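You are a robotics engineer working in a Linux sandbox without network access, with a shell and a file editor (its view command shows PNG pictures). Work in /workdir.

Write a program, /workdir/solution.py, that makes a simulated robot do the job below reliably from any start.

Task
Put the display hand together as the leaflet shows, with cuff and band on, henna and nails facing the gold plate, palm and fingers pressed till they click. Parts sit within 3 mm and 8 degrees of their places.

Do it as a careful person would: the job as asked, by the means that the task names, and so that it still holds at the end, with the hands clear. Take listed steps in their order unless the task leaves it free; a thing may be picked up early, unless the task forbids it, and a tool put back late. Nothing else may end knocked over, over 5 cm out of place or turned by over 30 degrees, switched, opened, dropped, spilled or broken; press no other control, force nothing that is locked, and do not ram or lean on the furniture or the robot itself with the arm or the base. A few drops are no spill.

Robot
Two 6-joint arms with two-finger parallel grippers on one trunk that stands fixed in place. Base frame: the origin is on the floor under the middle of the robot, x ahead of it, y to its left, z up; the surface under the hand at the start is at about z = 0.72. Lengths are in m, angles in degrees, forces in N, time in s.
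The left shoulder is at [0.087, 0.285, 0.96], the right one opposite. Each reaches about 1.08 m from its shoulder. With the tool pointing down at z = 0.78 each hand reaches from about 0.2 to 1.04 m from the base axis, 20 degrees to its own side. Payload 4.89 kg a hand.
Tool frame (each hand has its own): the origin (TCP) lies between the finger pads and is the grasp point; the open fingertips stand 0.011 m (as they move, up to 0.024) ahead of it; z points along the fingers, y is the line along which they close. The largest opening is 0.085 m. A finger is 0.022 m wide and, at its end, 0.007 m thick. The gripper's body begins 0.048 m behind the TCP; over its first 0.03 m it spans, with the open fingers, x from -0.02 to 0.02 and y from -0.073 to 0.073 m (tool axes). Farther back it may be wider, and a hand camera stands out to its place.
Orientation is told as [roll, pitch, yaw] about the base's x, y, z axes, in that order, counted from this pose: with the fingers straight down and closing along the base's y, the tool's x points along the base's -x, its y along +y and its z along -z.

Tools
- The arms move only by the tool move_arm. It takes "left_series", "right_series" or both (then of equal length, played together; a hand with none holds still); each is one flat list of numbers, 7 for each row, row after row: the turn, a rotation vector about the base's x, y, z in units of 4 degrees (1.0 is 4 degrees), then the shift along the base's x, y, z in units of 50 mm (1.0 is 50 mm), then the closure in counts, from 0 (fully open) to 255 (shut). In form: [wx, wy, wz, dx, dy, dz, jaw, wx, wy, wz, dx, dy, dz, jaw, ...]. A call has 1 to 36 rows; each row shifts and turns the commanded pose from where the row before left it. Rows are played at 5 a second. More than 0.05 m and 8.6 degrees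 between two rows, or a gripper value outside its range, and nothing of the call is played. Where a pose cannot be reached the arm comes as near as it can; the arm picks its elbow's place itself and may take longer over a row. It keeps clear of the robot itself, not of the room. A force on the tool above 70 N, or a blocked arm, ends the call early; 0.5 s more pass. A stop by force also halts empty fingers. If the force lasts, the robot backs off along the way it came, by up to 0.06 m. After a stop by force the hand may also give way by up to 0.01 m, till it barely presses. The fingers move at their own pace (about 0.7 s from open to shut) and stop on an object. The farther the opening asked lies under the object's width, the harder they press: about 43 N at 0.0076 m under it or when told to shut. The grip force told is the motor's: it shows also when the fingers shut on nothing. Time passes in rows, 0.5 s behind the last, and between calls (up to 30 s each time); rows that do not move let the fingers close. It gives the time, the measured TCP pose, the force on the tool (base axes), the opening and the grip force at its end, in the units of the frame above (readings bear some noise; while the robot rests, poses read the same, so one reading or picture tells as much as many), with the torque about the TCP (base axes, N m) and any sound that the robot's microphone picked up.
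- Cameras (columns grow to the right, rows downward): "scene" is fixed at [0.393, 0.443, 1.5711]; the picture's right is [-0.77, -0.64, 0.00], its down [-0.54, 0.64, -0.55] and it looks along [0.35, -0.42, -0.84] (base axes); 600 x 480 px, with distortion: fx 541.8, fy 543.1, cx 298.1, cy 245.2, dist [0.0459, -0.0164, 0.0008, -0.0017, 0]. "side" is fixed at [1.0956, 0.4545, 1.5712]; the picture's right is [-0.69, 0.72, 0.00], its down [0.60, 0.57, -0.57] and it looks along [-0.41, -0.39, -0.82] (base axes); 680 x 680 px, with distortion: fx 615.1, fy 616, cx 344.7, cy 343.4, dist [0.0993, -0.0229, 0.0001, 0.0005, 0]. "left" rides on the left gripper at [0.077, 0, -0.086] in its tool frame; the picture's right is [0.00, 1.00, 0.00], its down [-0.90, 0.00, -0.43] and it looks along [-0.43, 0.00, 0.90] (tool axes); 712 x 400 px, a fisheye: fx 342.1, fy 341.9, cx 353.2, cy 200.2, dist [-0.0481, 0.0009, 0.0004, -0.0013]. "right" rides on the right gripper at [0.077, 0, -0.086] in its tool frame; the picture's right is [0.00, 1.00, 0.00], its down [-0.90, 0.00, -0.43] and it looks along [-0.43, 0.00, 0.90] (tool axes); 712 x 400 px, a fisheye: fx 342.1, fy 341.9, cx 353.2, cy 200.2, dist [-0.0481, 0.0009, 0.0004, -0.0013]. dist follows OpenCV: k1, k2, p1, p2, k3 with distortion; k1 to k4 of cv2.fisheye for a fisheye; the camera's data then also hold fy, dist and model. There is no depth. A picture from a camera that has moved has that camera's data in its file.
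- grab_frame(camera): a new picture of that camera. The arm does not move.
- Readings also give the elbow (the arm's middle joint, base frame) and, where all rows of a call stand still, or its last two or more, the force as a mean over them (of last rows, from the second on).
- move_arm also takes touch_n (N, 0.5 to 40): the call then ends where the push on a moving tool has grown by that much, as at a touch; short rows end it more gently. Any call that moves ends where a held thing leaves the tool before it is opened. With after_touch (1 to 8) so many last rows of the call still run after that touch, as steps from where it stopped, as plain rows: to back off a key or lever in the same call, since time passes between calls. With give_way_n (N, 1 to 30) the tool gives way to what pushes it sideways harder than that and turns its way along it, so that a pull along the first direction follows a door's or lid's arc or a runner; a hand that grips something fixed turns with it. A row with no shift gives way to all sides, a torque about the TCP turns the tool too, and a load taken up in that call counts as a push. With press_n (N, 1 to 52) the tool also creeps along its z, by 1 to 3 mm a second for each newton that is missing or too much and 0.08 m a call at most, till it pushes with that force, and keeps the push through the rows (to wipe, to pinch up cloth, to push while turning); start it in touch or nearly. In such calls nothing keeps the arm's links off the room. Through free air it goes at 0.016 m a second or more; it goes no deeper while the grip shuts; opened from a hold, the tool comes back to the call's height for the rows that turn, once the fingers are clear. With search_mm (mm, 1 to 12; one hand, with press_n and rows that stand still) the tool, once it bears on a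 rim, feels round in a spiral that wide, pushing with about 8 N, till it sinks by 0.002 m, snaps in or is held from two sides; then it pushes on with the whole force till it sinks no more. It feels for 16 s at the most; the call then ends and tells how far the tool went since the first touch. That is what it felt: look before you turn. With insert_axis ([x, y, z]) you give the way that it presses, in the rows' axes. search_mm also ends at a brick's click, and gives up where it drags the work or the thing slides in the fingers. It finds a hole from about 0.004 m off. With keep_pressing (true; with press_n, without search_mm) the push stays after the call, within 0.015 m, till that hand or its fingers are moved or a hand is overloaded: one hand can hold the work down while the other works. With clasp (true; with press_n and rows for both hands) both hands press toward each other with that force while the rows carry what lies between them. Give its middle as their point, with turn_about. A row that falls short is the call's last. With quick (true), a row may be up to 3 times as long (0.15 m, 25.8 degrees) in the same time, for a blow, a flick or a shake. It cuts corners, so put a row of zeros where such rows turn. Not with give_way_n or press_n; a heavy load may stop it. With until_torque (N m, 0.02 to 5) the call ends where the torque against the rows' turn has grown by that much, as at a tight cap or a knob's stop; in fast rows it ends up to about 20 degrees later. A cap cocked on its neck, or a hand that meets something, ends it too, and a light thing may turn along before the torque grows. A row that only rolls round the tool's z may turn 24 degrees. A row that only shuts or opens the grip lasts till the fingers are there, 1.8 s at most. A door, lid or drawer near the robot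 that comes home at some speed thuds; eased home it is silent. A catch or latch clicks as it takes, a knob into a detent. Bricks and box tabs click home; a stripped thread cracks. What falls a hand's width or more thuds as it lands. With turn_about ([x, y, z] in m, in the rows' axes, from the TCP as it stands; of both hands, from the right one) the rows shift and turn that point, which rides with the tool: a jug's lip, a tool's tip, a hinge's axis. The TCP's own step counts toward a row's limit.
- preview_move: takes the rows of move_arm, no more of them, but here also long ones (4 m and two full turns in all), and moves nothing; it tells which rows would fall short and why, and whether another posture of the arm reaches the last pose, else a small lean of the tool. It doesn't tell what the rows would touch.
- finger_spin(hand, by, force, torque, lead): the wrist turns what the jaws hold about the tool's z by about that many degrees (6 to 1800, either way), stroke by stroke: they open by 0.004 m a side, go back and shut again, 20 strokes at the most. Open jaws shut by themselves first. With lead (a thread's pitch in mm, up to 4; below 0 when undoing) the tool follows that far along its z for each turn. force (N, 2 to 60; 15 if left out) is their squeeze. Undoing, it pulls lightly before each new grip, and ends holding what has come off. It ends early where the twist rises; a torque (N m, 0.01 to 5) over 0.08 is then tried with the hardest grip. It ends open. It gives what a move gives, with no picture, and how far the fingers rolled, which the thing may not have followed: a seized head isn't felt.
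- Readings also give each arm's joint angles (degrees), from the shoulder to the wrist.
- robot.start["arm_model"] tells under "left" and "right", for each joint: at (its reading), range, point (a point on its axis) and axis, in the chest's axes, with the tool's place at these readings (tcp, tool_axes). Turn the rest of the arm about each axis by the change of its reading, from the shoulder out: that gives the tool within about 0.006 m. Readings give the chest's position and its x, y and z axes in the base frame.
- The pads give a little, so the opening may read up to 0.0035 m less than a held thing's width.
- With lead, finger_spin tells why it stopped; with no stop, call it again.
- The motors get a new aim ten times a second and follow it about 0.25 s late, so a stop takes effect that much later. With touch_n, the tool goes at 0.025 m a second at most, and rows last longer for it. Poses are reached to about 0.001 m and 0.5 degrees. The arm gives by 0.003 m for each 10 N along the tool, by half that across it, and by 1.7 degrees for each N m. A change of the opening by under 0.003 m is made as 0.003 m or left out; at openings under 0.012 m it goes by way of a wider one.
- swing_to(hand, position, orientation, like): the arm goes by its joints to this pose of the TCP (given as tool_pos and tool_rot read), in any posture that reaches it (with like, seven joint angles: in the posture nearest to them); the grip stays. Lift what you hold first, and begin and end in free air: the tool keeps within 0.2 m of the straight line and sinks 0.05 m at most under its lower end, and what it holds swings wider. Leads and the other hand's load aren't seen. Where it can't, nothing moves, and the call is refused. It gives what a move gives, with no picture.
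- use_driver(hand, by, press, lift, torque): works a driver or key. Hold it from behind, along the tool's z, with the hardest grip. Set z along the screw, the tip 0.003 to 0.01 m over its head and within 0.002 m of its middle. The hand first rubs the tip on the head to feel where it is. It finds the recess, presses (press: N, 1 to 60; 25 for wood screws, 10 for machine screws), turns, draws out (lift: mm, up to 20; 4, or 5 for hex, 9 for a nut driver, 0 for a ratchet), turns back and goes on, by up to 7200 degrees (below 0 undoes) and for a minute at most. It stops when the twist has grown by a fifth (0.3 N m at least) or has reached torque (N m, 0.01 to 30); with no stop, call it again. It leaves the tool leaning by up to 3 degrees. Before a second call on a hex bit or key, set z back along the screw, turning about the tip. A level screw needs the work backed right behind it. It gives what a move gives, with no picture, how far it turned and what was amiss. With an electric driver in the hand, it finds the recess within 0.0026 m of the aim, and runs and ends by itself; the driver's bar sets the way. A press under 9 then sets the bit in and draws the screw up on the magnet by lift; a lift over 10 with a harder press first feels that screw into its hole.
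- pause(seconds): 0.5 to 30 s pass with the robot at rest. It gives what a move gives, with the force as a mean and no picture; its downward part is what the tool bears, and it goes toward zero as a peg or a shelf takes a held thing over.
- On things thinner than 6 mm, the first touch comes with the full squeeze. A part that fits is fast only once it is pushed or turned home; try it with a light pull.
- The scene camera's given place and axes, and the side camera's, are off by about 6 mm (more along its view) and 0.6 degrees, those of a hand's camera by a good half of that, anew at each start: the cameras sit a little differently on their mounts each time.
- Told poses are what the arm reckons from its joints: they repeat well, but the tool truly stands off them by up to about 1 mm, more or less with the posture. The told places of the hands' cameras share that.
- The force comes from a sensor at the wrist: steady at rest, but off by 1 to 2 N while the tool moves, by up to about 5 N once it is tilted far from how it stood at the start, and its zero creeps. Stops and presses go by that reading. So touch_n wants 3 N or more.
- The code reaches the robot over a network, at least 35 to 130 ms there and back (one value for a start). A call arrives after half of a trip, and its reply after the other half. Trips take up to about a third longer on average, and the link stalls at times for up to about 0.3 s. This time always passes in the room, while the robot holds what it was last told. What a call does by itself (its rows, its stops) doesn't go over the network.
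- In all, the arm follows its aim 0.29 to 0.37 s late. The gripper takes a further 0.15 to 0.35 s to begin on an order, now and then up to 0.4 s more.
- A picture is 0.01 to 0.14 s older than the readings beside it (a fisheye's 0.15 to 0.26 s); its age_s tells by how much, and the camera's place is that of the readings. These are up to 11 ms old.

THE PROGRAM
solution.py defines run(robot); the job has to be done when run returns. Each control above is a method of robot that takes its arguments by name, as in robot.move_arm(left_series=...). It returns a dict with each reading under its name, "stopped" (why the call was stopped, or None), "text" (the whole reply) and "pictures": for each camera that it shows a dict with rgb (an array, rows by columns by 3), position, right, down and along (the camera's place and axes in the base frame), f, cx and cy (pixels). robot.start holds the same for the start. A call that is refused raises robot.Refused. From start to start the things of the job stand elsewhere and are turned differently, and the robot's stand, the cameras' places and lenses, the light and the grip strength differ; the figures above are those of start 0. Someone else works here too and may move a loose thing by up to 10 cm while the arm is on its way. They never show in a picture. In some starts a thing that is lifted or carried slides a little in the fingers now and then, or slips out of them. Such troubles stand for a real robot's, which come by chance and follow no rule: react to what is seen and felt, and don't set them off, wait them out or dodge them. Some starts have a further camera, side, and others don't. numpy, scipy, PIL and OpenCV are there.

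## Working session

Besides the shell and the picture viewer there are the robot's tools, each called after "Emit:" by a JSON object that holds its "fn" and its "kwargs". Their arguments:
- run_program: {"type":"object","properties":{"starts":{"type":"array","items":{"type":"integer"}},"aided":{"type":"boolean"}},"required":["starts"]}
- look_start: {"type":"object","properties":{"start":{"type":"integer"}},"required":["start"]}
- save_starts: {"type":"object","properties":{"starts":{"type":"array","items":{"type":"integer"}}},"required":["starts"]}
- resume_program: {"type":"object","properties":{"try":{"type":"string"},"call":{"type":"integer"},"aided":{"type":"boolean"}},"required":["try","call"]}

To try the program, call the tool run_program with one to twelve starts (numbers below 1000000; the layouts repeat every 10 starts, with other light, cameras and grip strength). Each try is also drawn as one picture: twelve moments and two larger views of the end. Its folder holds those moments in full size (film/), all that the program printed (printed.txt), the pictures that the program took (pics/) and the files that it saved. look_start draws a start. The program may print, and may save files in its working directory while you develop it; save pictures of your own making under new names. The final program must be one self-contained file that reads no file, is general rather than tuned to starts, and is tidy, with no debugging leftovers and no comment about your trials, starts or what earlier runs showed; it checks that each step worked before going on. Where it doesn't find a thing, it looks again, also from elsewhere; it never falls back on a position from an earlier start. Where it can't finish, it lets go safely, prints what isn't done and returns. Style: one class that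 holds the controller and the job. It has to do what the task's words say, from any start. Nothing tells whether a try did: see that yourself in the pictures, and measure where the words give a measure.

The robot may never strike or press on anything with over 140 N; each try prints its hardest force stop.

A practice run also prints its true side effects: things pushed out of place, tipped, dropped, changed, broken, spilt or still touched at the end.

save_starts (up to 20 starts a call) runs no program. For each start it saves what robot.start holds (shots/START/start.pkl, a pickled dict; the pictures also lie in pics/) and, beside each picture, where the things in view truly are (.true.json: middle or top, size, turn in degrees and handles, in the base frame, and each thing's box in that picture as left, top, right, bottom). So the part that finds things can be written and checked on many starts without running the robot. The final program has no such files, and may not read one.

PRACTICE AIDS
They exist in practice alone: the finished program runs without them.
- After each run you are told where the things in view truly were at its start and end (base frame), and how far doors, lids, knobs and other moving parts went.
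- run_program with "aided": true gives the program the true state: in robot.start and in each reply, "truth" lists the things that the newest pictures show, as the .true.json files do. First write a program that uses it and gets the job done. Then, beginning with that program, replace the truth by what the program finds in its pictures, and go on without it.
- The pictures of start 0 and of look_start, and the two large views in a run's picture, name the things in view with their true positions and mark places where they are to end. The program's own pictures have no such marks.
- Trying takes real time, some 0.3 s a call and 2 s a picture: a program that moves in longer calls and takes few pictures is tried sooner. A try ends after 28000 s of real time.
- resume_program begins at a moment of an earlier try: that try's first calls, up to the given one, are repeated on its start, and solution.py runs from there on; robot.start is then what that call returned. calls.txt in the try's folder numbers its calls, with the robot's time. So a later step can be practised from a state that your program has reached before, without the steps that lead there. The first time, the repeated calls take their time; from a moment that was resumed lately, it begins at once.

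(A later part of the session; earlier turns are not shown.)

```bash
cd /workdir && cat src/e_motion.py src/f_move.py src/g_look.py
```

```text
    # ---- The arms: kinematics, room to move, paths ----

    def tool(self, hand):
        pose = shift(self.reading[hand + "_tool_pos"])
        pose[:3, :3] = Rotation.from_euler("xyz", self.reading[hand + "_tool_rot"], degrees=True).as_matrix() * [-1, 1, -1]
        return pose

    def width(self, hand):
        return float(np.clip(self.reading[hand + "_gripper_width"], 0, WIDE))

    def force(self, hand):
        return np.array(self.reading[hand + "_ft_force"], float)

    @staticmethod
    def other(hand):
        return HANDS[hand == "left"]

    @staticmethod
    def posture(hand, pose):
        """The wrist's three angles and the links (start, end, radius) with the elbow up; None where out of reach."""
        pose = MIRROR[hand] @ pose @ MIRROR[hand]
        across, _, ahead, place = pose[:3].T
        flange = place - 0.242 * ahead - ARM_FOOT
        if norm(flange[:2]) < 0.2:
            return None
        swing = np.degrees(np.arctan2(flange[1], flange[0]) + np.arcsin(0.134 / norm(flange[:2])))
        out, side = heading(swing), heading(swing + 90)
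        dip = np.degrees(np.arctan2(-ahead @ out, -ahead[2]))
        axis = heading(swing, dip)
        wrist = flange - 0.1 * axis + 0.134 * side
        fold = (wrist @ wrist - 0.425 ** 2 - 0.392 ** 2) / (2 * 0.425 * 0.392)
        if not -0.9 < fold < 0.99:
            return None
        elbow = np.arccos(fold)
        lift = np.degrees(np.arctan2(wrist @ out, wrist[2]) - np.arctan2(0.392 * np.sin(elbow), 0.425 + 0.392 * fold))
        yaw = np.degrees(np.arccos(np.clip(-ahead @ side, -1, 1)))
        roll = np.degrees(np.arctan2(across @ np.cross(ahead, axis), -across @ axis))
        if abs(roll) > 168 or not 15 < yaw < 165 or not -60 < lift + np.degrees(elbow) - dip < 265:
            return None
        bend = 0.425 * heading(swing, lift - 90)
        links = [(-0.138 * side, bend - 0.138 * side, 0.065), (bend - 0.15 * side, bend, 0.065),
                 (bend - 0.007 * side, wrist - 0.007 * side, 0.048), (wrist + 0.015 * side, wrist - 0.134 * side, 0.048),
                 (flange - 0.125 * axis, flange, 0.048), (flange - 0.025 * ahead, flange + 0.05 * ahead, 0.045)]
        ends = apply(MIRROR[hand], np.array([link[:2] for link in links]) + ARM_FOOT)
        return Record(wrist=np.array([dip, yaw, roll]), ends=ends, radii=np.array([link[2] for link in links]))

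    @staticmethod
    def pose_from_wrist(hand, place, wrist):
        """The tool's pose at a place with the wrist at these angles."""
        place = apply(MIRROR[hand], place)
        dip, (yaw, roll) = wrist[0], np.radians(wrist[1:])
        x, y, _ = place - ARM_FOOT
        swing = np.degrees(np.arctan2(y, x) + np.arcsin(np.clip((0.134 + 0.242 * np.cos(yaw)) / np.hypot(x, y), -1, 1)))
        axis = heading(swing, dip)
        ahead = heading(swing, dip + 90) * np.sin(yaw) - heading(swing + 90) * np.cos(yaw)
        return MIRROR[hand] @ frame(place, ahead, np.cross(ahead, axis) * np.sin(roll) - axis * np.cos(roll)) @ MIRROR[hand]

    @staticmethod
    def balls(points, radius=0.0):
        points = np.reshape(points, (-1, 3))
        return np.column_stack([points, np.broadcast_to(radius, len(points))])

    def link_balls(self, posture, count=6):
        ends = posture.ends[:count]
        return self.balls(np.linspace(ends[:, 0], ends[:, 1], 12, axis=1), np.repeat(posture.radii[:count], 12))

    def arm_balls(self, hand, pose, width):
        """An arm and its gripper as balls (x, y, z, radius)."""
        boxes = self.gripper_boxes(width)
        grid = np.array(list(product((0, 0.5, 1), (0, 0.5, 1), (0, 0.33, 0.67, 1))))
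        gripper = self.balls(apply(pose, boxes[:, :1] + grid * np.diff(boxes, axis=1)))
        posture = self.posture(hand, pose)
        return np.vstack([gripper, self.link_balls(posture)]) if posture else gripper

    def things(self, but=()):
        """All that stands on the table, as balls."""
        placed = [item for item in self.poses.items() if item[0] not in but] + [("peg", pose) for pose in self.pegs]
        return np.vstack([self.clutter] + [self.balls(apply(pose, self.shapes[name].skin)) for name, pose in placed])

    def obstacles(self, hand, but=()):
        other = self.other(hand)
        balls = [self.things(but), self.arm_balls(other, self.tool(other), self.width(other))]
        load = self.held[other]
        if load and load.name not in but:
            balls.append(self.balls(apply(self.tool(other) @ load.pose, self.shapes[load.name].skin)))
        return np.vstack(balls)

    @staticmethod
    def box_gap(pose, boxes, balls, limit=0.05):
        """The least gap between boxes, given in a frame at pose, and balls; no more than limit."""
        points = apply(inv(pose), balls[:, :3])
        reach = limit + balls[:, 3:]
        near = ((points > boxes[:, 0].min(0) - reach) & (points < boxes[:, 1].max(0) + reach)).all(1)
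        outside = np.maximum(boxes[:, :1] - points[near], points[near] - boxes[:, 1:])
        gaps = norm(np.maximum(outside, 0), axis=2) + np.minimum(outside.max(2), 0) - balls[near, 3]
        return gaps.min(initial=limit)

    def bodies(self, pose, width, load):
        """The gripper and its load, each as a frame and boxes in it."""
        bodies = [(pose, self.gripper_boxes(width))]
        if load:
            bodies.append((pose @ load.pose, np.array([[self.shapes[load.name].low, self.shapes[load.name].high]])))
        return bodies

    def headroom(self, pose, width, load=None):
        """How high over the table the lowest point of the gripper and its load is."""
        return min(at[2, 3] + (boxes * at[2, :3]).min(1).sum(1).min() for at, boxes in self.bodies(pose, width, load)) - self.table

    def room(self, hand, pose, width, balls, load=None, height=-0.002):
        """The least gap that the arm, its gripper and its load leave at a pose; the links count as 15 mm thicker."""
        posture = self.posture(hand, pose)
        if not posture or self.headroom(pose, width, load) < height:
            return -1.0
        around = np.vstack([balls, self.link_balls(posture, 3)])
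        gaps = [self.box_gap(*body, around) for body in self.bodies(pose, width, load)]
        for (start, end), radius in zip(posture.ends, posture.radii + 0.015):
            bottom = min(start[2], end[2]) - radius
            high = balls[balls[:, 2] + balls[:, 3] > bottom - 0.05]
            share = np.clip((high[:, :3] - start) @ (end - start) / np.sum((end - start) ** 2), 0, 1)
            gap = norm(high[:, :3] - start - share[:, None] * (end - start), axis=1) - high[:, 3] - radius
            gaps.append(gap.min(initial=bottom - self.table))
        return min(gaps)

    def sweep(self, hand, stations):
        """Poses, a row apart, through stations (place and wrist angles)."""
        poses = []
        for start, end in zip(stations, stations[1:]):
            count = int(norm(end[:3] - start[:3]) / 0.03 + norm(end[3:] - start[3:]) / 8) + 1
            poses += [self.pose_from_wrist(hand, *np.split(station, 2)) for station in np.linspace(start, end, count + 1)[1:]]
        return poses

    def routes(self, hand, goal, height):
        """Paths to the goal that touch nothing: straight, over the top, then by random detours."""
        here, width, load, balls = self.tool(hand), self.width(hand), self.held[hand], self.obstacles(hand)
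        _, lift, _, elbow, bow, yaw, roll = self.reading[hand + "_joint angles"]
        start = np.array([*here[:3, 3], lift + elbow - bow, yaw, roll])
        end = np.array([*goal[:3, 3], *self.posture(hand, goal).wrist])
        places = np.array([start[:3], end[:3]])
        gaps = np.array([self.room(hand, pose, width, balls, load, -1) for pose in (here, goal)]).clip(-0.005)
        heights = np.array([self.headroom(pose, width, load) for pose in (here, goal)])

        def free(pose):
            away = norm(places - pose[:3, 3], axis=1)
            floor = min(height, *(heights - 0.002 + 0.4 * away))
            return self.room(hand, pose, width, balls, load, floor) > min(0.018, *(gaps - 0.002 + 0.15 * away))

        rises = [np.array([0, 0, rise, 0, 0, 0]) for rise in (0.04, 0.1, 0.18)]
        detours = [[]] + [[start + a * rise, end + b * rise] for rise in rises for a, b in ((1, 1), (1, 0), (0, 1))]
        scatter = np.random.default_rng(0).normal(size=(150, 2, 6)) * [0.1, 0.1, 0.06, 25, 20, 25] + rises[1]
        detours += list(np.linspace(start, end, 4)[1:3] + scatter * np.linspace(0.4, 1.4, 150)[:, None, None])
        for detour in detours:
            poses = self.sweep(hand, [start, *detour, end])
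            if all(free(pose) for first in (2, 0, 1, 3) for pose in poses[first::4]):
                yield poses

    # ---- Moving ----

    def call(self, control, **arguments):
        self.reading = getattr(self.robot, control)(**arguments)
        self.clicked |= any(sound in str(self.reading.get("heard")) for sound in ("snap", "click"))
        for hand, load in self.held.items():
            if load and self.width(hand) < load.width - 0.006:
                self.held[hand] = None
                raise RuntimeError(f"the {load.name} slipped out of the {hand} hand")

    def rows(self, hand, poses, step=0.045, spin_step=8.4):
        rows, last = [], self.tool(hand)
        for pose in poses:
            spin, way = turn_between(last, pose), pose[:3, 3] - last[:3, 3]
            count = int(max(norm(spin) / spin_step, norm(way) / step)) + 1
            rows += [[*spin / count / 4, *way / count / 0.05, self.closure[hand]]] * count
            last = pose
        return rows

    def play(self, hand, rows, **guard):
        """Plays rows to their end, or to a touch where the guard asks for that."""
        for first in range(0, len(rows), 36):
            self.call("move_arm", **{hand + "_series": np.ravel(rows[first:first + 36]).tolist()}, **guard)
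            if self.reading["stopped"] and not guard:
                raise RuntimeError(self.reading["stopped"])
            if self.reading["stopped"]:
                return False
        return True

    def allowed(self, hand, poses):
        """Whether the robot itself expects to get through these poses."""
        rows = self.rows(hand, poses[::-(len(poses) // 36 + 1)][::-1], step=4, spin_step=360)
        return "fall short" not in self.robot.preview_move(**{hand + "_series": np.ravel(rows).tolist()})["text"]

    def glide(self, hand, goal, step=0.015, **guard):
        return self.play(hand, self.rows(hand, [goal], step), **guard)

    def nudge(self, hand, way, step=0.015, **guard):
        return self.glide(hand, shift(way) @ self.tool(hand), step, **guard)

    def miss(self, hand, goal):
        return norm(self.tool(hand)[:3, 3] - goal[:3, 3])

    def settle(self, hand, goal):
        for _ in range(4):
            if self.miss(hand, goal) < 0.15 * MM and norm(turn_between(self.tool(hand), goal)) < 0.2:
                break
            self.play(hand, self.rows(hand, [goal] * 3, 0.01, 5))

    def reach(self, hand, goal, height=0.09):
        """Goes to the goal, at least height over the table on the way. False where there is no way."""
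        if not self.posture(hand, goal):
            return False
        for poses in islice(self.routes(hand, goal, height), 4):
            if self.allowed(hand, poses):
                self.play(hand, self.rows(hand, poses + [goal] * 2))
                if self.miss(hand, goal) > 0.01:
                    raise RuntimeError(f"the {hand} arm fell short")
                return True
        return False

    def travel(self, hand, goal, height=0.09):
        if not self.reach(hand, goal, height):
            raise RuntimeError(f"no clear way for the {hand} arm")

    def park(self, hand):
        goal = MIRROR[hand] @ frame((0.42, 0.5, self.table + 0.33), -Z, -X) @ MIRROR[hand]
        if self.miss(hand, goal) > 0.02:
            self.travel(hand, goal)

    def grip(self, hand, opening):
        closure = float(np.interp(opening, OPENINGS, CLOSURES).round())
        if closure != self.closure[hand]:
            self.closure[hand] = closure
            self.play(hand, [[0] * 6 + [closure]] * 4)

    # ---- Taking pictures ----

    @staticmethod
    def told_camera(picture):
        return frame(picture["position"], picture["along"], picture["right"])

    def box_triangles(self, pose, boxes):
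        low, size = boxes[:, None, :1] - MM, np.diff(boxes, axis=1)[:, None] + 2 * MM
        return apply(pose, (low + self.cube * size).reshape(-1, 3, 3))

    def look(self, hand):
        self.call("pause", seconds=0.5)
        picture = self.robot.grab_frame(camera=hand)["pictures"][hand]
        other = self.other(hand)
        screens = [self.box_triangles(self.tool(hand), self.gripper_boxes(self.width(hand))[:8]),
                   self.box_triangles(self.tool(other), self.gripper_boxes(self.width(other)))]
        return Record(pose=self.told_camera(picture) @ self.corrections[hand], screens=np.vstack(screens),
                      image=cv2.GaussianBlur(np.asarray(picture["rgb"], np.float32) * self.gains[hand], (0, 0), 0.6),
                      focal=np.array([picture["f"], picture["fy"]]), centre=np.array([picture["cx"], picture["cy"]]),
                      dist=np.array(picture["dist"]))

    def aimed(self, hand, target, azimuth, dip, distance, stoop):
        """The tool's pose for its camera to see a target in this direction, stoop degrees over the picture's middle."""
        camera = frame(target - distance * heading(azimuth, dip), heading(azimuth, dip + stoop), heading(azimuth - 90))
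        return camera @ inv(self.mounts[hand] @ self.corrections[hand])

    def look_at(self, hand, target, azimuth, dip, distance, height=0.09, stoop=0):
        """A picture of the target from the free place that comes nearest to the one asked for."""
        balls = self.obstacles(hand)
        changes = product((0, -7, 7, -15, 15, -30, 30, -50, 50, -80, 80), (0, 8, -8, 20, -20), (0, 0.02, 0.05, 0.1, 0.17))
        for aside, steeper, farther in sorted(changes, key=lambda change: norm(np.divide(change, (15, 12, 0.04)))):
            goal = self.aimed(hand, target, azimuth + aside, dip + steeper, distance + farther, stoop)
            if (self.room(hand, goal, self.width(hand), balls, self.held[hand], height) > 0.015
                    and self.reach(hand, goal, height)):
                return self.look(hand)
        raise RuntimeError(f"no place for the {hand} camera")

    @staticmethod
    def bearing(hand, point):
        x, y, _ = point - apply(MIRROR[hand], ARM_FOOT)
        return np.degrees(np.arctan2(y, x))

    @staticmethod
    def stretch(hand, points):
        return norm((points - apply(MIRROR[hand], ARM_FOOT))[..., :2], axis=-1)

    # ---- Calibrating the hand cameras, and mapping what stands around ----

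    def match(self, views):
        """Features seen in two views: the views' numbers and the two rays."""
        sift, features = cv2.SIFT_create(contrastThreshold=0.015), []
        for view in views:
            spots, marks = sift.detectAndCompute(view.image.mean(2).clip(0, 255).astype(np.uint8), None)
            features.append((np.array([spot.pt for spot in spots]) - 0.25, marks))
        numbers, pixels = [], []
        for i, j in combinations(range(len(views)), 2):
            for best, second in cv2.BFMatcher().knnMatch(features[i][1], features[j][1], k=2):
                a, b = features[i][0][best.queryIdx], features[j][0][best.trainIdx]
                if best.distance < 0.72 * second.distance and norm(a - b) > 5:
                    numbers.append((i, j))
                    pixels.append((a, b))
        if len(numbers) < 50:
            raise RuntimeError("too little to see for calibrating a camera")
        return np.array(numbers), self.rays(views[0], np.array(pixels))

    def calibrate(self, hand, views):
        """Finds how the camera sits on its mount, corrects the views, and returns the points seen in two of them.

        The features fix the camera's turn, and the gripper's own pads its place.
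        """
        numbers, rays = self.match(views)
        told, pivot = np.array([view.pose for view in views]), inv(self.mounts[hand])[:3, 3]

        def correction(numbers6):
            return turn(numbers6[3:], pivot) @ shift(numbers6[:3] * MM)

        def sights(numbers6):
            cameras = (told @ correction(numbers6))[numbers]
            return cameras[..., :3, 3], np.einsum("nkij,nkj->nki", cameras[..., :3, :3], rays)

        def misses(numbers6):
            eyes, ways = sights(numbers6)
            planes = np.cross(unit(np.diff(eyes, axis=1)), ways)
            return views[0].focal[0] * np.sum(planes[:, 0] * ways[:, 1], 1) / norm(planes, axis=(1, 2))

        good = np.abs(misses(np.zeros(6))) < 12
        rough = least_squares(lambda x: np.append(misses(x)[good], x / 10), np.zeros(6), loss="soft_l1", f_scale=0.5).x
        blend = Record(**{**vars(views[0]), "image": np.mean([view.image for view in views], 0),
                          "pose": self.mounts[hand] @ correction(rough),
                          "screens": self.box_triangles(np.eye(4), self.gripper_boxes(WIDE)[2:8])})
        pads, _ = self.fit(self.shapes["pads"], np.eye(4), [blend], (3, 3, 3, 0.01, 0.01, 0.01))
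        place = rough[:3] - pads[:3, 3] @ blend.pose[:3, :3] / MM
        spin = least_squares(lambda x: misses(np.append(place, x))[good], rough[3:], loss="cauchy", f_scale=0.4).x
        fine = np.append(place, spin)
        self.corrections[hand] = self.corrections[hand] @ correction(fine)
        for view in views:
            view.pose = view.pose @ correction(fine)
        eyes, ways = sights(fine)
        normal = np.cross(ways[:, 0], ways[:, 1])
        depth = np.sum(np.cross(eyes[:, 1] - eyes[:, 0], ways[:, 1]) * normal, 1) / np.sum(normal ** 2, 1)
        sure = (np.abs(misses(fine)) < 1) & (norm(normal, axis=1) > 0.2) & (depth > 0.08)
        return (eyes[:, 0] + depth[:, None] * ways[:, 0])[sure]

    def overview(self, hand):
        """Pictures of the table from high up and from many sides; from other places with each further try."""
        self.park(self.other(hand))
        self.grip(hand, WIDE)
        sights = {"left": [(0.45, 0.25, -70, 80), (0.45, -0.02, -125, 65), (0.62, -0.02, -90, 85), (0.75, -0.1, -100, 60),
                           (0.95, -0.08, -55, 60), (1.0, 0.1, -15, 68), (0.72, 0.03, 0, 62), (0.72, 0.2, 30, 80)],
                  "right": [(0.7, -0.05, 10, 55), (0.7, -0.15, -40, 55), (0.65, -0.12, -85, 65), (0.6, 0, 0, 85),
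                            (0.55, 0.05, 80, 75)]}[hand]
        sights = sights + self.chance.uniform(-1, 1, np.shape(sights)) * [0.02, 0.02, 10, 2] * min(self.tries, 3)
        return [self.look_at(hand, np.array([x, y, self.table]), azimuth, dip, 0.38 / np.sin(np.radians(dip)), 0.27)
                for x, y, azimuth, dip in sights]
```

```bash
cd /workdir && cat src/h_find.py
```

```text
    # ---- Finding the parts ----

    def plan_view(self, views, grid, height):
        """The colours that the views show on a level grid over the table, and how much each of them counts."""
        points = np.dstack([grid, np.full(grid.shape[:2], self.table + height)])
        colours, weights = [], []
        for view in views:
            eye, pixels = view.pose[:3, 3], self.project(view, points)
            steepness = unit(eye - points)[..., 2]
            seen = self.framed(view, pixels) & (steepness > 0.5)
            seen[seen] = ~np.concatenate([self.hidden(eye, some, view.screens) for some in np.array_split(points[seen], 20)])
            colours.append(self.colours(view, pixels))
            weights.append(seen * steepness ** 2 + 1e-9)
        return np.array(colours), np.array(weights)

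    def wood_map(self, views, grid, height, least=0.04):
        """Near 1 where all views show wood or gold at that height, near 0 over felt and bare table."""
        colours, weights = self.plan_view(views, grid, height)
        wood = np.clip((self.warmth(colours) - least) / 0.22, 0.03, 1)
        return (np.average(np.sqrt(wood), 0, weights) ** 2 * (weights.sum(0) > 0.01)).astype(np.float32)

    @staticmethod
    def grid(low, high, cell):
        return np.dstack(np.meshgrid(np.arange(low[0], high[0], cell), np.arange(low[1], high[1], cell)))

    def balance(self, hand, views):
        """Sets the camera's colour gains so that the table comes out grey."""
        colours, weights = self.plan_view(views, self.grid(*WORK_AREA, 0.01), 0)
        colours = colours[(weights > 0.01) & (colours.max(-1) < 248)]
        table = np.median(colours[colours.mean(1) > np.percentile(colours.mean(1), 65)], 0)
        gains = (table.mean() / table).astype(np.float32)
        self.gains[hand] = self.gains[hand] * gains
        for view in views:
            view.image = view.image * gains

    def find_board(self, views):
        grid = self.grid(*WORK_AREA, 2 * CELL)
        colours, weights = self.plan_view(views, grid, FELT)
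        blue = (self.warmth(colours) < -0.3) & (colours[..., 2] > 1.2 * colours[..., 1])
        blue = (np.average(blue, 0, weights) > 0.5) & (weights.sum(0) > 0.01)
        count, labels, stats, _ = cv2.connectedComponentsWithStats(blue.astype(np.uint8))
        if count < 2:
            raise RuntimeError("the board is not to be seen")
        middle, size, angle = cv2.minAreaRect(grid[labels == 1 + stats[1:, -1].argmax()].astype(np.float32))
        angle = (angle + 90 * (size[0] >= size[1])) % 180 - 90
        pose = shift((*middle, self.table)) @ turn(angle * Z)
        if "post" in self.poses:
            self.poses["post"] = pose @ inv(self.board.pose) @ self.poses["post"]
        self.board = Record(pose=pose, half=np.sort(size)[::-1] / 2 + 0.012, home=self.board.home if self.board else pose)

    def off_board(self, points):
        """How far points lie beside the board; negative over it."""
        return (np.abs(apply(inv(self.board.pose), points)[..., :2]) - self.board.half).max(-1)

    def level(self, point):
        return self.table + FELT * (self.off_board(point) < 0)

    def rested(self, name, pose):
        """The pose, raised or lowered onto its support if it is all but there."""
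        skin = apply(pose, self.shapes[name].skin)
        gap = np.min(skin[:, 2] - self.level(skin))
        if name == "band" and gap > POST / 2:
            gap -= POST
        return shift(-gap * Z) @ pose if abs(gap) < 3 * MM and np.ptp(self.level(skin)) == 0 else pose

    def find_leaflet(self, points):
        """The leaning sheet among the points that were seen in two views, as balls."""
        points = points[(np.abs(points - (0.75, 0, self.table + 0.25)) < (0.5, 0.45, 0.17)).all(1)]
        best = points[:0]
        for a, b, c in np.random.default_rng(0).choice(points, (300, 3)) if len(points) else []:
            normal = unit(np.cross(b - a, c - a))
            flat = points[np.abs((points - a) @ normal) < 3 * MM]
            if norm(normal[:2]) > 0.4 and len(flat) > len(best):
                best = flat
        if len(best) < 50:
            raise RuntimeError("the leaflet is not to be seen")
        sheet = best[cKDTree(best).query(best, 6)[0][:, -1] < 0.03]
        normal = np.linalg.svd(sheet - sheet.mean(0), full_matrices=False)[2][2]
        normal *= np.sign(normal[2])
        plane = frame(sheet.mean(0), normal, np.cross(Z, normal))
        spread = apply(inv(plane), sheet)
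        foot = (self.table - plane[2, 3]) / plane[2, 1]
        face = self.grid((spread[:, 0].min() - 0.02, foot), spread.max(0)[:2] + (0.02, 0.04), 0.008).reshape(-1, 2)
        return self.balls(apply(plane, np.column_stack([face, np.full(len(face), -0.004)])), 0.006)

    def map_clutter(self, views):
        """Whatever else stands beside the board, as low columns."""
        grid = self.grid(*WORK_AREA, 0.01)
        colours, weights = self.plan_view(views, grid, 0.045)
        spots = np.dstack([grid, np.full(grid.shape[:2], self.table)])
        self.clutter = self.leaflet
        strange = ((np.average(np.abs(self.warmth(colours)) > 0.3, 0, weights) > 0.6) & (weights.sum(0) > 0.01)
                   & (self.off_board(spots) > 0.01) & (cKDTree(self.things()[:, :2]).query(grid)[0] > 0.02))
        strange = cv2.dilate(cv2.erode(strange.astype(np.uint8), np.ones((5, 5))), np.ones((3, 3))) > 0
        self.clutter = np.vstack([self.leaflet] + [self.balls(spots[strange] + up * Z, 0.008) for up in (0.02, 0.035, 0.05)])

    def rests(self, name):
        """The ways in which a part lies or stands: its pose over the support, and the turns that tell it apart."""
        around = range(0, 360, 10)
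        if name == "thumb":
            ways = [(89, 13, around), (-89, -13, around), (0, 0, around[::3])]
        elif name in FINGERS:
            ways = [(92, 0, around), (0, 0, [0])]
        elif name == "palm":
            ways = [(tip, 0, range(0, 360, 8)) for tip in (90, -90, 0)]
        else:
            ways = [(0, 0, range(0, 180, 5) if name == "stand" else [0])]
        for tip, roll, yaws in ways:
            pose = turn(tip * X) @ turn(roll * Z) @ shift(-self.shapes[name].middle)
            yield shift(-apply(pose, self.shapes[name].skin)[:, 2].min() * Z) @ pose, yaws

    def footprint(self, name, pose, corner, size, above=-np.inf):
        mask = np.zeros(size, np.uint8)
        triangles = apply(pose, self.shapes[name].triangles)
        for triangle in triangles[triangles[..., 2].max(1) > above]:
            cv2.fillConvexPoly(mask, np.int32((triangle[:, :2] - corner) / CELL * 16), 1, shift=4)
        return mask

    def guesses(self, name, grid, maps):
        """The resting poses whose footprint stands out best in the low or the high wood map."""
        half = int(norm(self.shapes[name].high - self.shapes[name].low) / 2 / CELL) + 5
        for rest, yaws in self.rests(name):
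            upright = rest[2, 2] > 0.9 and name in (*FINGERS, "palm")
            mask = self.footprint(name, rest, -half * CELL, (2 * half + 1,) * 2, SLICES[1] - FELT if upright else -1)
            core = mask if name == "cuff" else cv2.erode(mask, cv2.getStructuringElement(cv2.MORPH_CROSS, (3, 3)))
            border = cv2.dilate(mask, cv2.getStructuringElement(cv2.MORPH_ELLIPSE, (7, 7))) - mask
            if name == "band":
                cv2.circle(border, (half, half), 5, 0, -1)
            template = np.float32(core / core.sum() - border / border.sum())
            turned = [cv2.warpAffine(template, cv2.getRotationMatrix2D((half, half), -yaw, 1), mask.shape) for yaw in yaws]
            scores = np.array([cv2.filter2D(maps[int(upright)], -1, kernel) for kernel in turned])
            for _ in range({"palm": 10, "peg": 14}.get(name, 9 if name in FINGERS else 4)):
                k, row, column = np.unravel_index(scores.argmax(), scores.shape)
                if scores[k, row, column] < 0.12:
                    break
                spot = np.array([*grid[row, column], 0])
                pose = shift(spot + self.level(spot) * Z) @ turn(yaws[k] * Z)
                variants = [np.eye(4)]
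                if name == "band":
                    variants.append(shift(0.01 * Z))
                elif name in FINGERS and not upright:
                    variants.append(turn(180 * Z))
                for variant in variants:
                    yield scores[k, row, column], pose @ variant @ rest
                alike = np.cos(np.radians(np.array(yaws) - yaws[k])) > (0.9 if name == "palm" else -2)
                scores[alike[:, None, None] & (norm(grid - spot[:2], axis=2) < 0.014)] = 0

    def candidates(self, name, views, grid, maps, screens=()):
        """Fitted poses of a part with their scores."""
        shape = self.shapes[name]
        for contrast, guess in self.guesses(name, grid, maps):
            middle = apply(guess, shape.middle)
            near = [view for view in views if self.framed(view, self.project(view, middle), 15)]
            near.sort(key=lambda view: norm(view.pose[:3, 3] - middle))
            slack = (3, 3, 0.1, 0.1, 0.1, 0.1) if name == "peg" else (4, 4, 2, 4, 4, 8)
            pose, share = self.fit(shape, guess, near[:4], slack, (9, 7, 4, 3)[name != "palm":], screens)
            agreement = 0
            if name in FINGERS and share > 0.5:
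                pose, agreement = self.face_nail(name, pose, near[:4])
            yield Record(name=name, pose=pose, share=share, score=share + 0.5 * contrast + 0.15 * agreement)

    def find_parts(self, views, names):
        """Finds the named parts in pictures of the whole table, the large ones first; no two may overlap."""
        grid = self.grid(*WORK_AREA, CELL)
        free = cKDTree(self.leaflet[self.leaflet[:, 2] > self.table + 0.015, :2]).query(grid)[0] > 0.006
        maps = [self.wood_map(views, grid, height) * free for height in SLICES]
        for group in (["stand"], ["palm"], ["cuff"], list(FINGERS), ["band"]):
            found = [each for name in group if name in names for each in self.candidates(name, views, grid, maps)]
            for each in sorted(found, key=lambda each: -each.score):
                if each.name not in self.poses and each.share > 0.4 and not self.overlaps(each.name, each.pose):
                    self.poses[each.name] = self.rested(each.name, each.pose)
                    self.log("found", each.name, each.pose, each.share, each.score)

    def find_stand(self, views, before):
        """Finds the stand, first where it was. The parts on it have gone along."""
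        if "stand" in before:
            screens = [apply(before[name], self.shapes[name].triangles) for name in self.fitted]
            pose, share = self.fit(self.shapes["stand"], before["stand"], views, (4, 4, 0.01, 0.01, 0.01, 4), screens=screens)
            self.log("stand", "stand", pose, share)
            if share > 0.45:
                self.poses["stand"] = pose
        if "stand" not in self.poses:
            self.find_parts(views, ["stand"])
            self.face_plate(views)
        for name in self.fitted:
            self.poses[name] = self.poses["stand"] @ inv(before["stand"]) @ before[name]

    def survey(self, views=None):
        """Finds everything on the table anew."""
        views = views or self.overview("left")
        self.find_board(views)
        before, self.poses = self.poses, {name: self.poses[name] for name in self.poses.keys() & {"post"}}
        try:
            self.find_stand(views, before)
        except RuntimeError:
            self.poses = before
            raise
        self.find_parts(views, [name for name in PARTS if name not in self.fitted])
        self.note_post()
        self.find_pegs(views)
        self.map_clutter(views)

    def note_post(self):
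        """A band that lies raised tells where its post is."""
        if "band" in self.poses and POST / 2 < self.poses["band"][2, 3] - self.level(self.middle("band")) < 2 * POST:
            self.poses["post"] = shift(self.poses["band"][:3, 3])

    def find_pegs(self, views):
        grid = self.grid(*WORK_AREA, CELL)
        wood = self.wood_map(views, grid, SLICES[0], -0.25)
        wood[self.off_board(np.dstack([grid, wood])) > -0.015] = 0
        for name, pose in self.poses.items():
            wood[cv2.dilate(self.footprint(name, pose, WORK_AREA[0], wood.shape), None) > 0] = 0
        found = self.candidates("peg", views, grid, [wood], self.screens())
        self.pegs = [each.pose for each in found if each.score > 0.7 and not self.overlaps("peg", each.pose)]

    def screens(self, but=()):
        return [apply(pose, self.shapes[name].triangles) for name, pose in self.poses.items() if name not in but]

    def face_plate(self, views):
        """Turns the stand's pose round if the gold plate is on its other side."""
        evidence = 0
        for view, (sign, yaw) in product(views, ((1, 0), (-1, 180))):
            pose = self.place("stand") @ turn(yaw * Z)
            points = apply(pose, [[(x * MM, -0.05, z * MM) for x in range(-50, 51, 2)] for z in (8, 10, 12)])
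            pixels = self.project(view, points)
            squareness = unit(points[1, 25] - view.pose[:3, 3]) @ pose[:3, 1]
            if squareness > 0.15 and self.framed(view, pixels).all() and not self.hidden(view.pose[:3, 3], points[1], view.screens).any():
                colours = self.colours(view, pixels).mean(0)
                yellow = (colours[:, 1] - colours[:, 2]) / (colours.sum(1) + 15)
                evidence += sign * squareness * (yellow[16:35].mean() - yellow[np.r_[:8, -8:0]].mean() - 0.04)
        if evidence < 0:
            self.poses["stand"] = self.poses["stand"] @ turn(180 * Z)

    @staticmethod
    def nail_likeness(colours, name):
        """How surely colours are those of a finger's nail, by their hue as it departs from the wood's."""
        hue = np.log((colours[..., ::2] + 12) / (colours[..., 1:2] + 12)) - WOOD_HUE
        way = heading(FINGERS[name].nail)[:2]
        return np.clip((hue @ way - 0.2) / 0.25, 0, 1) * np.clip((unit(hue) @ way - 0.8) / 0.1, 0, 1)

    def face_nail(self, name, pose, views, colour=None):
        """Rolls a finger's pose till its nail covers the nail-coloured pixels. Returns it and how well they agree."""
        finger = FINGERS[name]
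        end = pose @ turn(-finger.bend * Y, 0.016 * Z) @ shift((finger.length - 8.4) * MM * Z)
        sights = []
        for view in views:
            eye = view.pose[:3, 3]
            window = self.grid((-0.012,) * 2, (0.012,) * 2, 0.4 * MM)
            points = end[:3, 3] + window @ frame(eye, end[:3, 3] - eye, view.pose[:3, 0])[:3, :2].T
            pixels = self.project(view, points)
            likeness = self.nail_likeness(self.colours(view, pixels), colour or name).ravel()
            points = points.reshape(-1, 3)
            ways = unit(points - eye)
            seen = self.framed(view, pixels).ravel() & ~self.hidden(eye, points, view.screens)
            sights.append((apply(inv(end), points[seen]) / MM, ways[seen] @ end[:3, :3], likeness[seen]))
        points, ways, likeness = map(np.concatenate, zip(*sights))
        wood = np.full(len(points), -40.0)
        for _ in range(40):
            at = points + wood[:, None] * ways
            wood += np.minimum(norm(np.maximum(at * [1, 1, 0.91], [-np.inf, -np.inf, 0]), axis=1) - 6.95, 5)

        def nail(roll):
            local = np.diag(1 / np.append(NAIL_SIZE, 1)) @ inv(turn(roll * Z) @ shift(NAIL_PLACE) @ turn(NAIL_LEAN * X))
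            start, way = apply(local, points), ways @ local[:3, :3].T
            a, b = np.sum(way * way, 1), np.sum(start * way, 1)
            inside = 1 - np.sum(start * start, 1) + b * b / a
            entry = -b / a - np.sqrt(np.maximum(inside, 0) / a)
            return np.clip(0.5 + 5 * inside, 0, 1) * np.clip(0.5 + 3 * (wood - entry), 0, 1)

        rolls = np.arange(0, 1 if finger.bend else 360, 8)
        likeness = likeness * np.max([nail(roll) for roll in range(0, 360, 20)], 0)

        def agreement(roll):
            cover = nail(roll)
            return 2 * cover @ likeness / (cover @ cover + likeness @ likeness + 10)

        roll = max(rolls, key=agreement)
        if not finger.bend:
            roll = max(roll + np.arange(-6, 6.1, 0.5), key=agreement)
        return pose @ turn(roll * Z), agreement(roll)

    def overlaps(self, name, pose):
        others = [apply(at, self.shapes[other].skin)[:, :2] for other, at in self.poses.items()
                  if other != name and (name, other) != ("band", "post")]
        mine = apply(pose, self.shapes[name].skin)[:, :2]
        return bool(others) and np.mean(cKDTree(np.vstack(others)).query(mine)[0] < 2 * MM) > 0.3
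```

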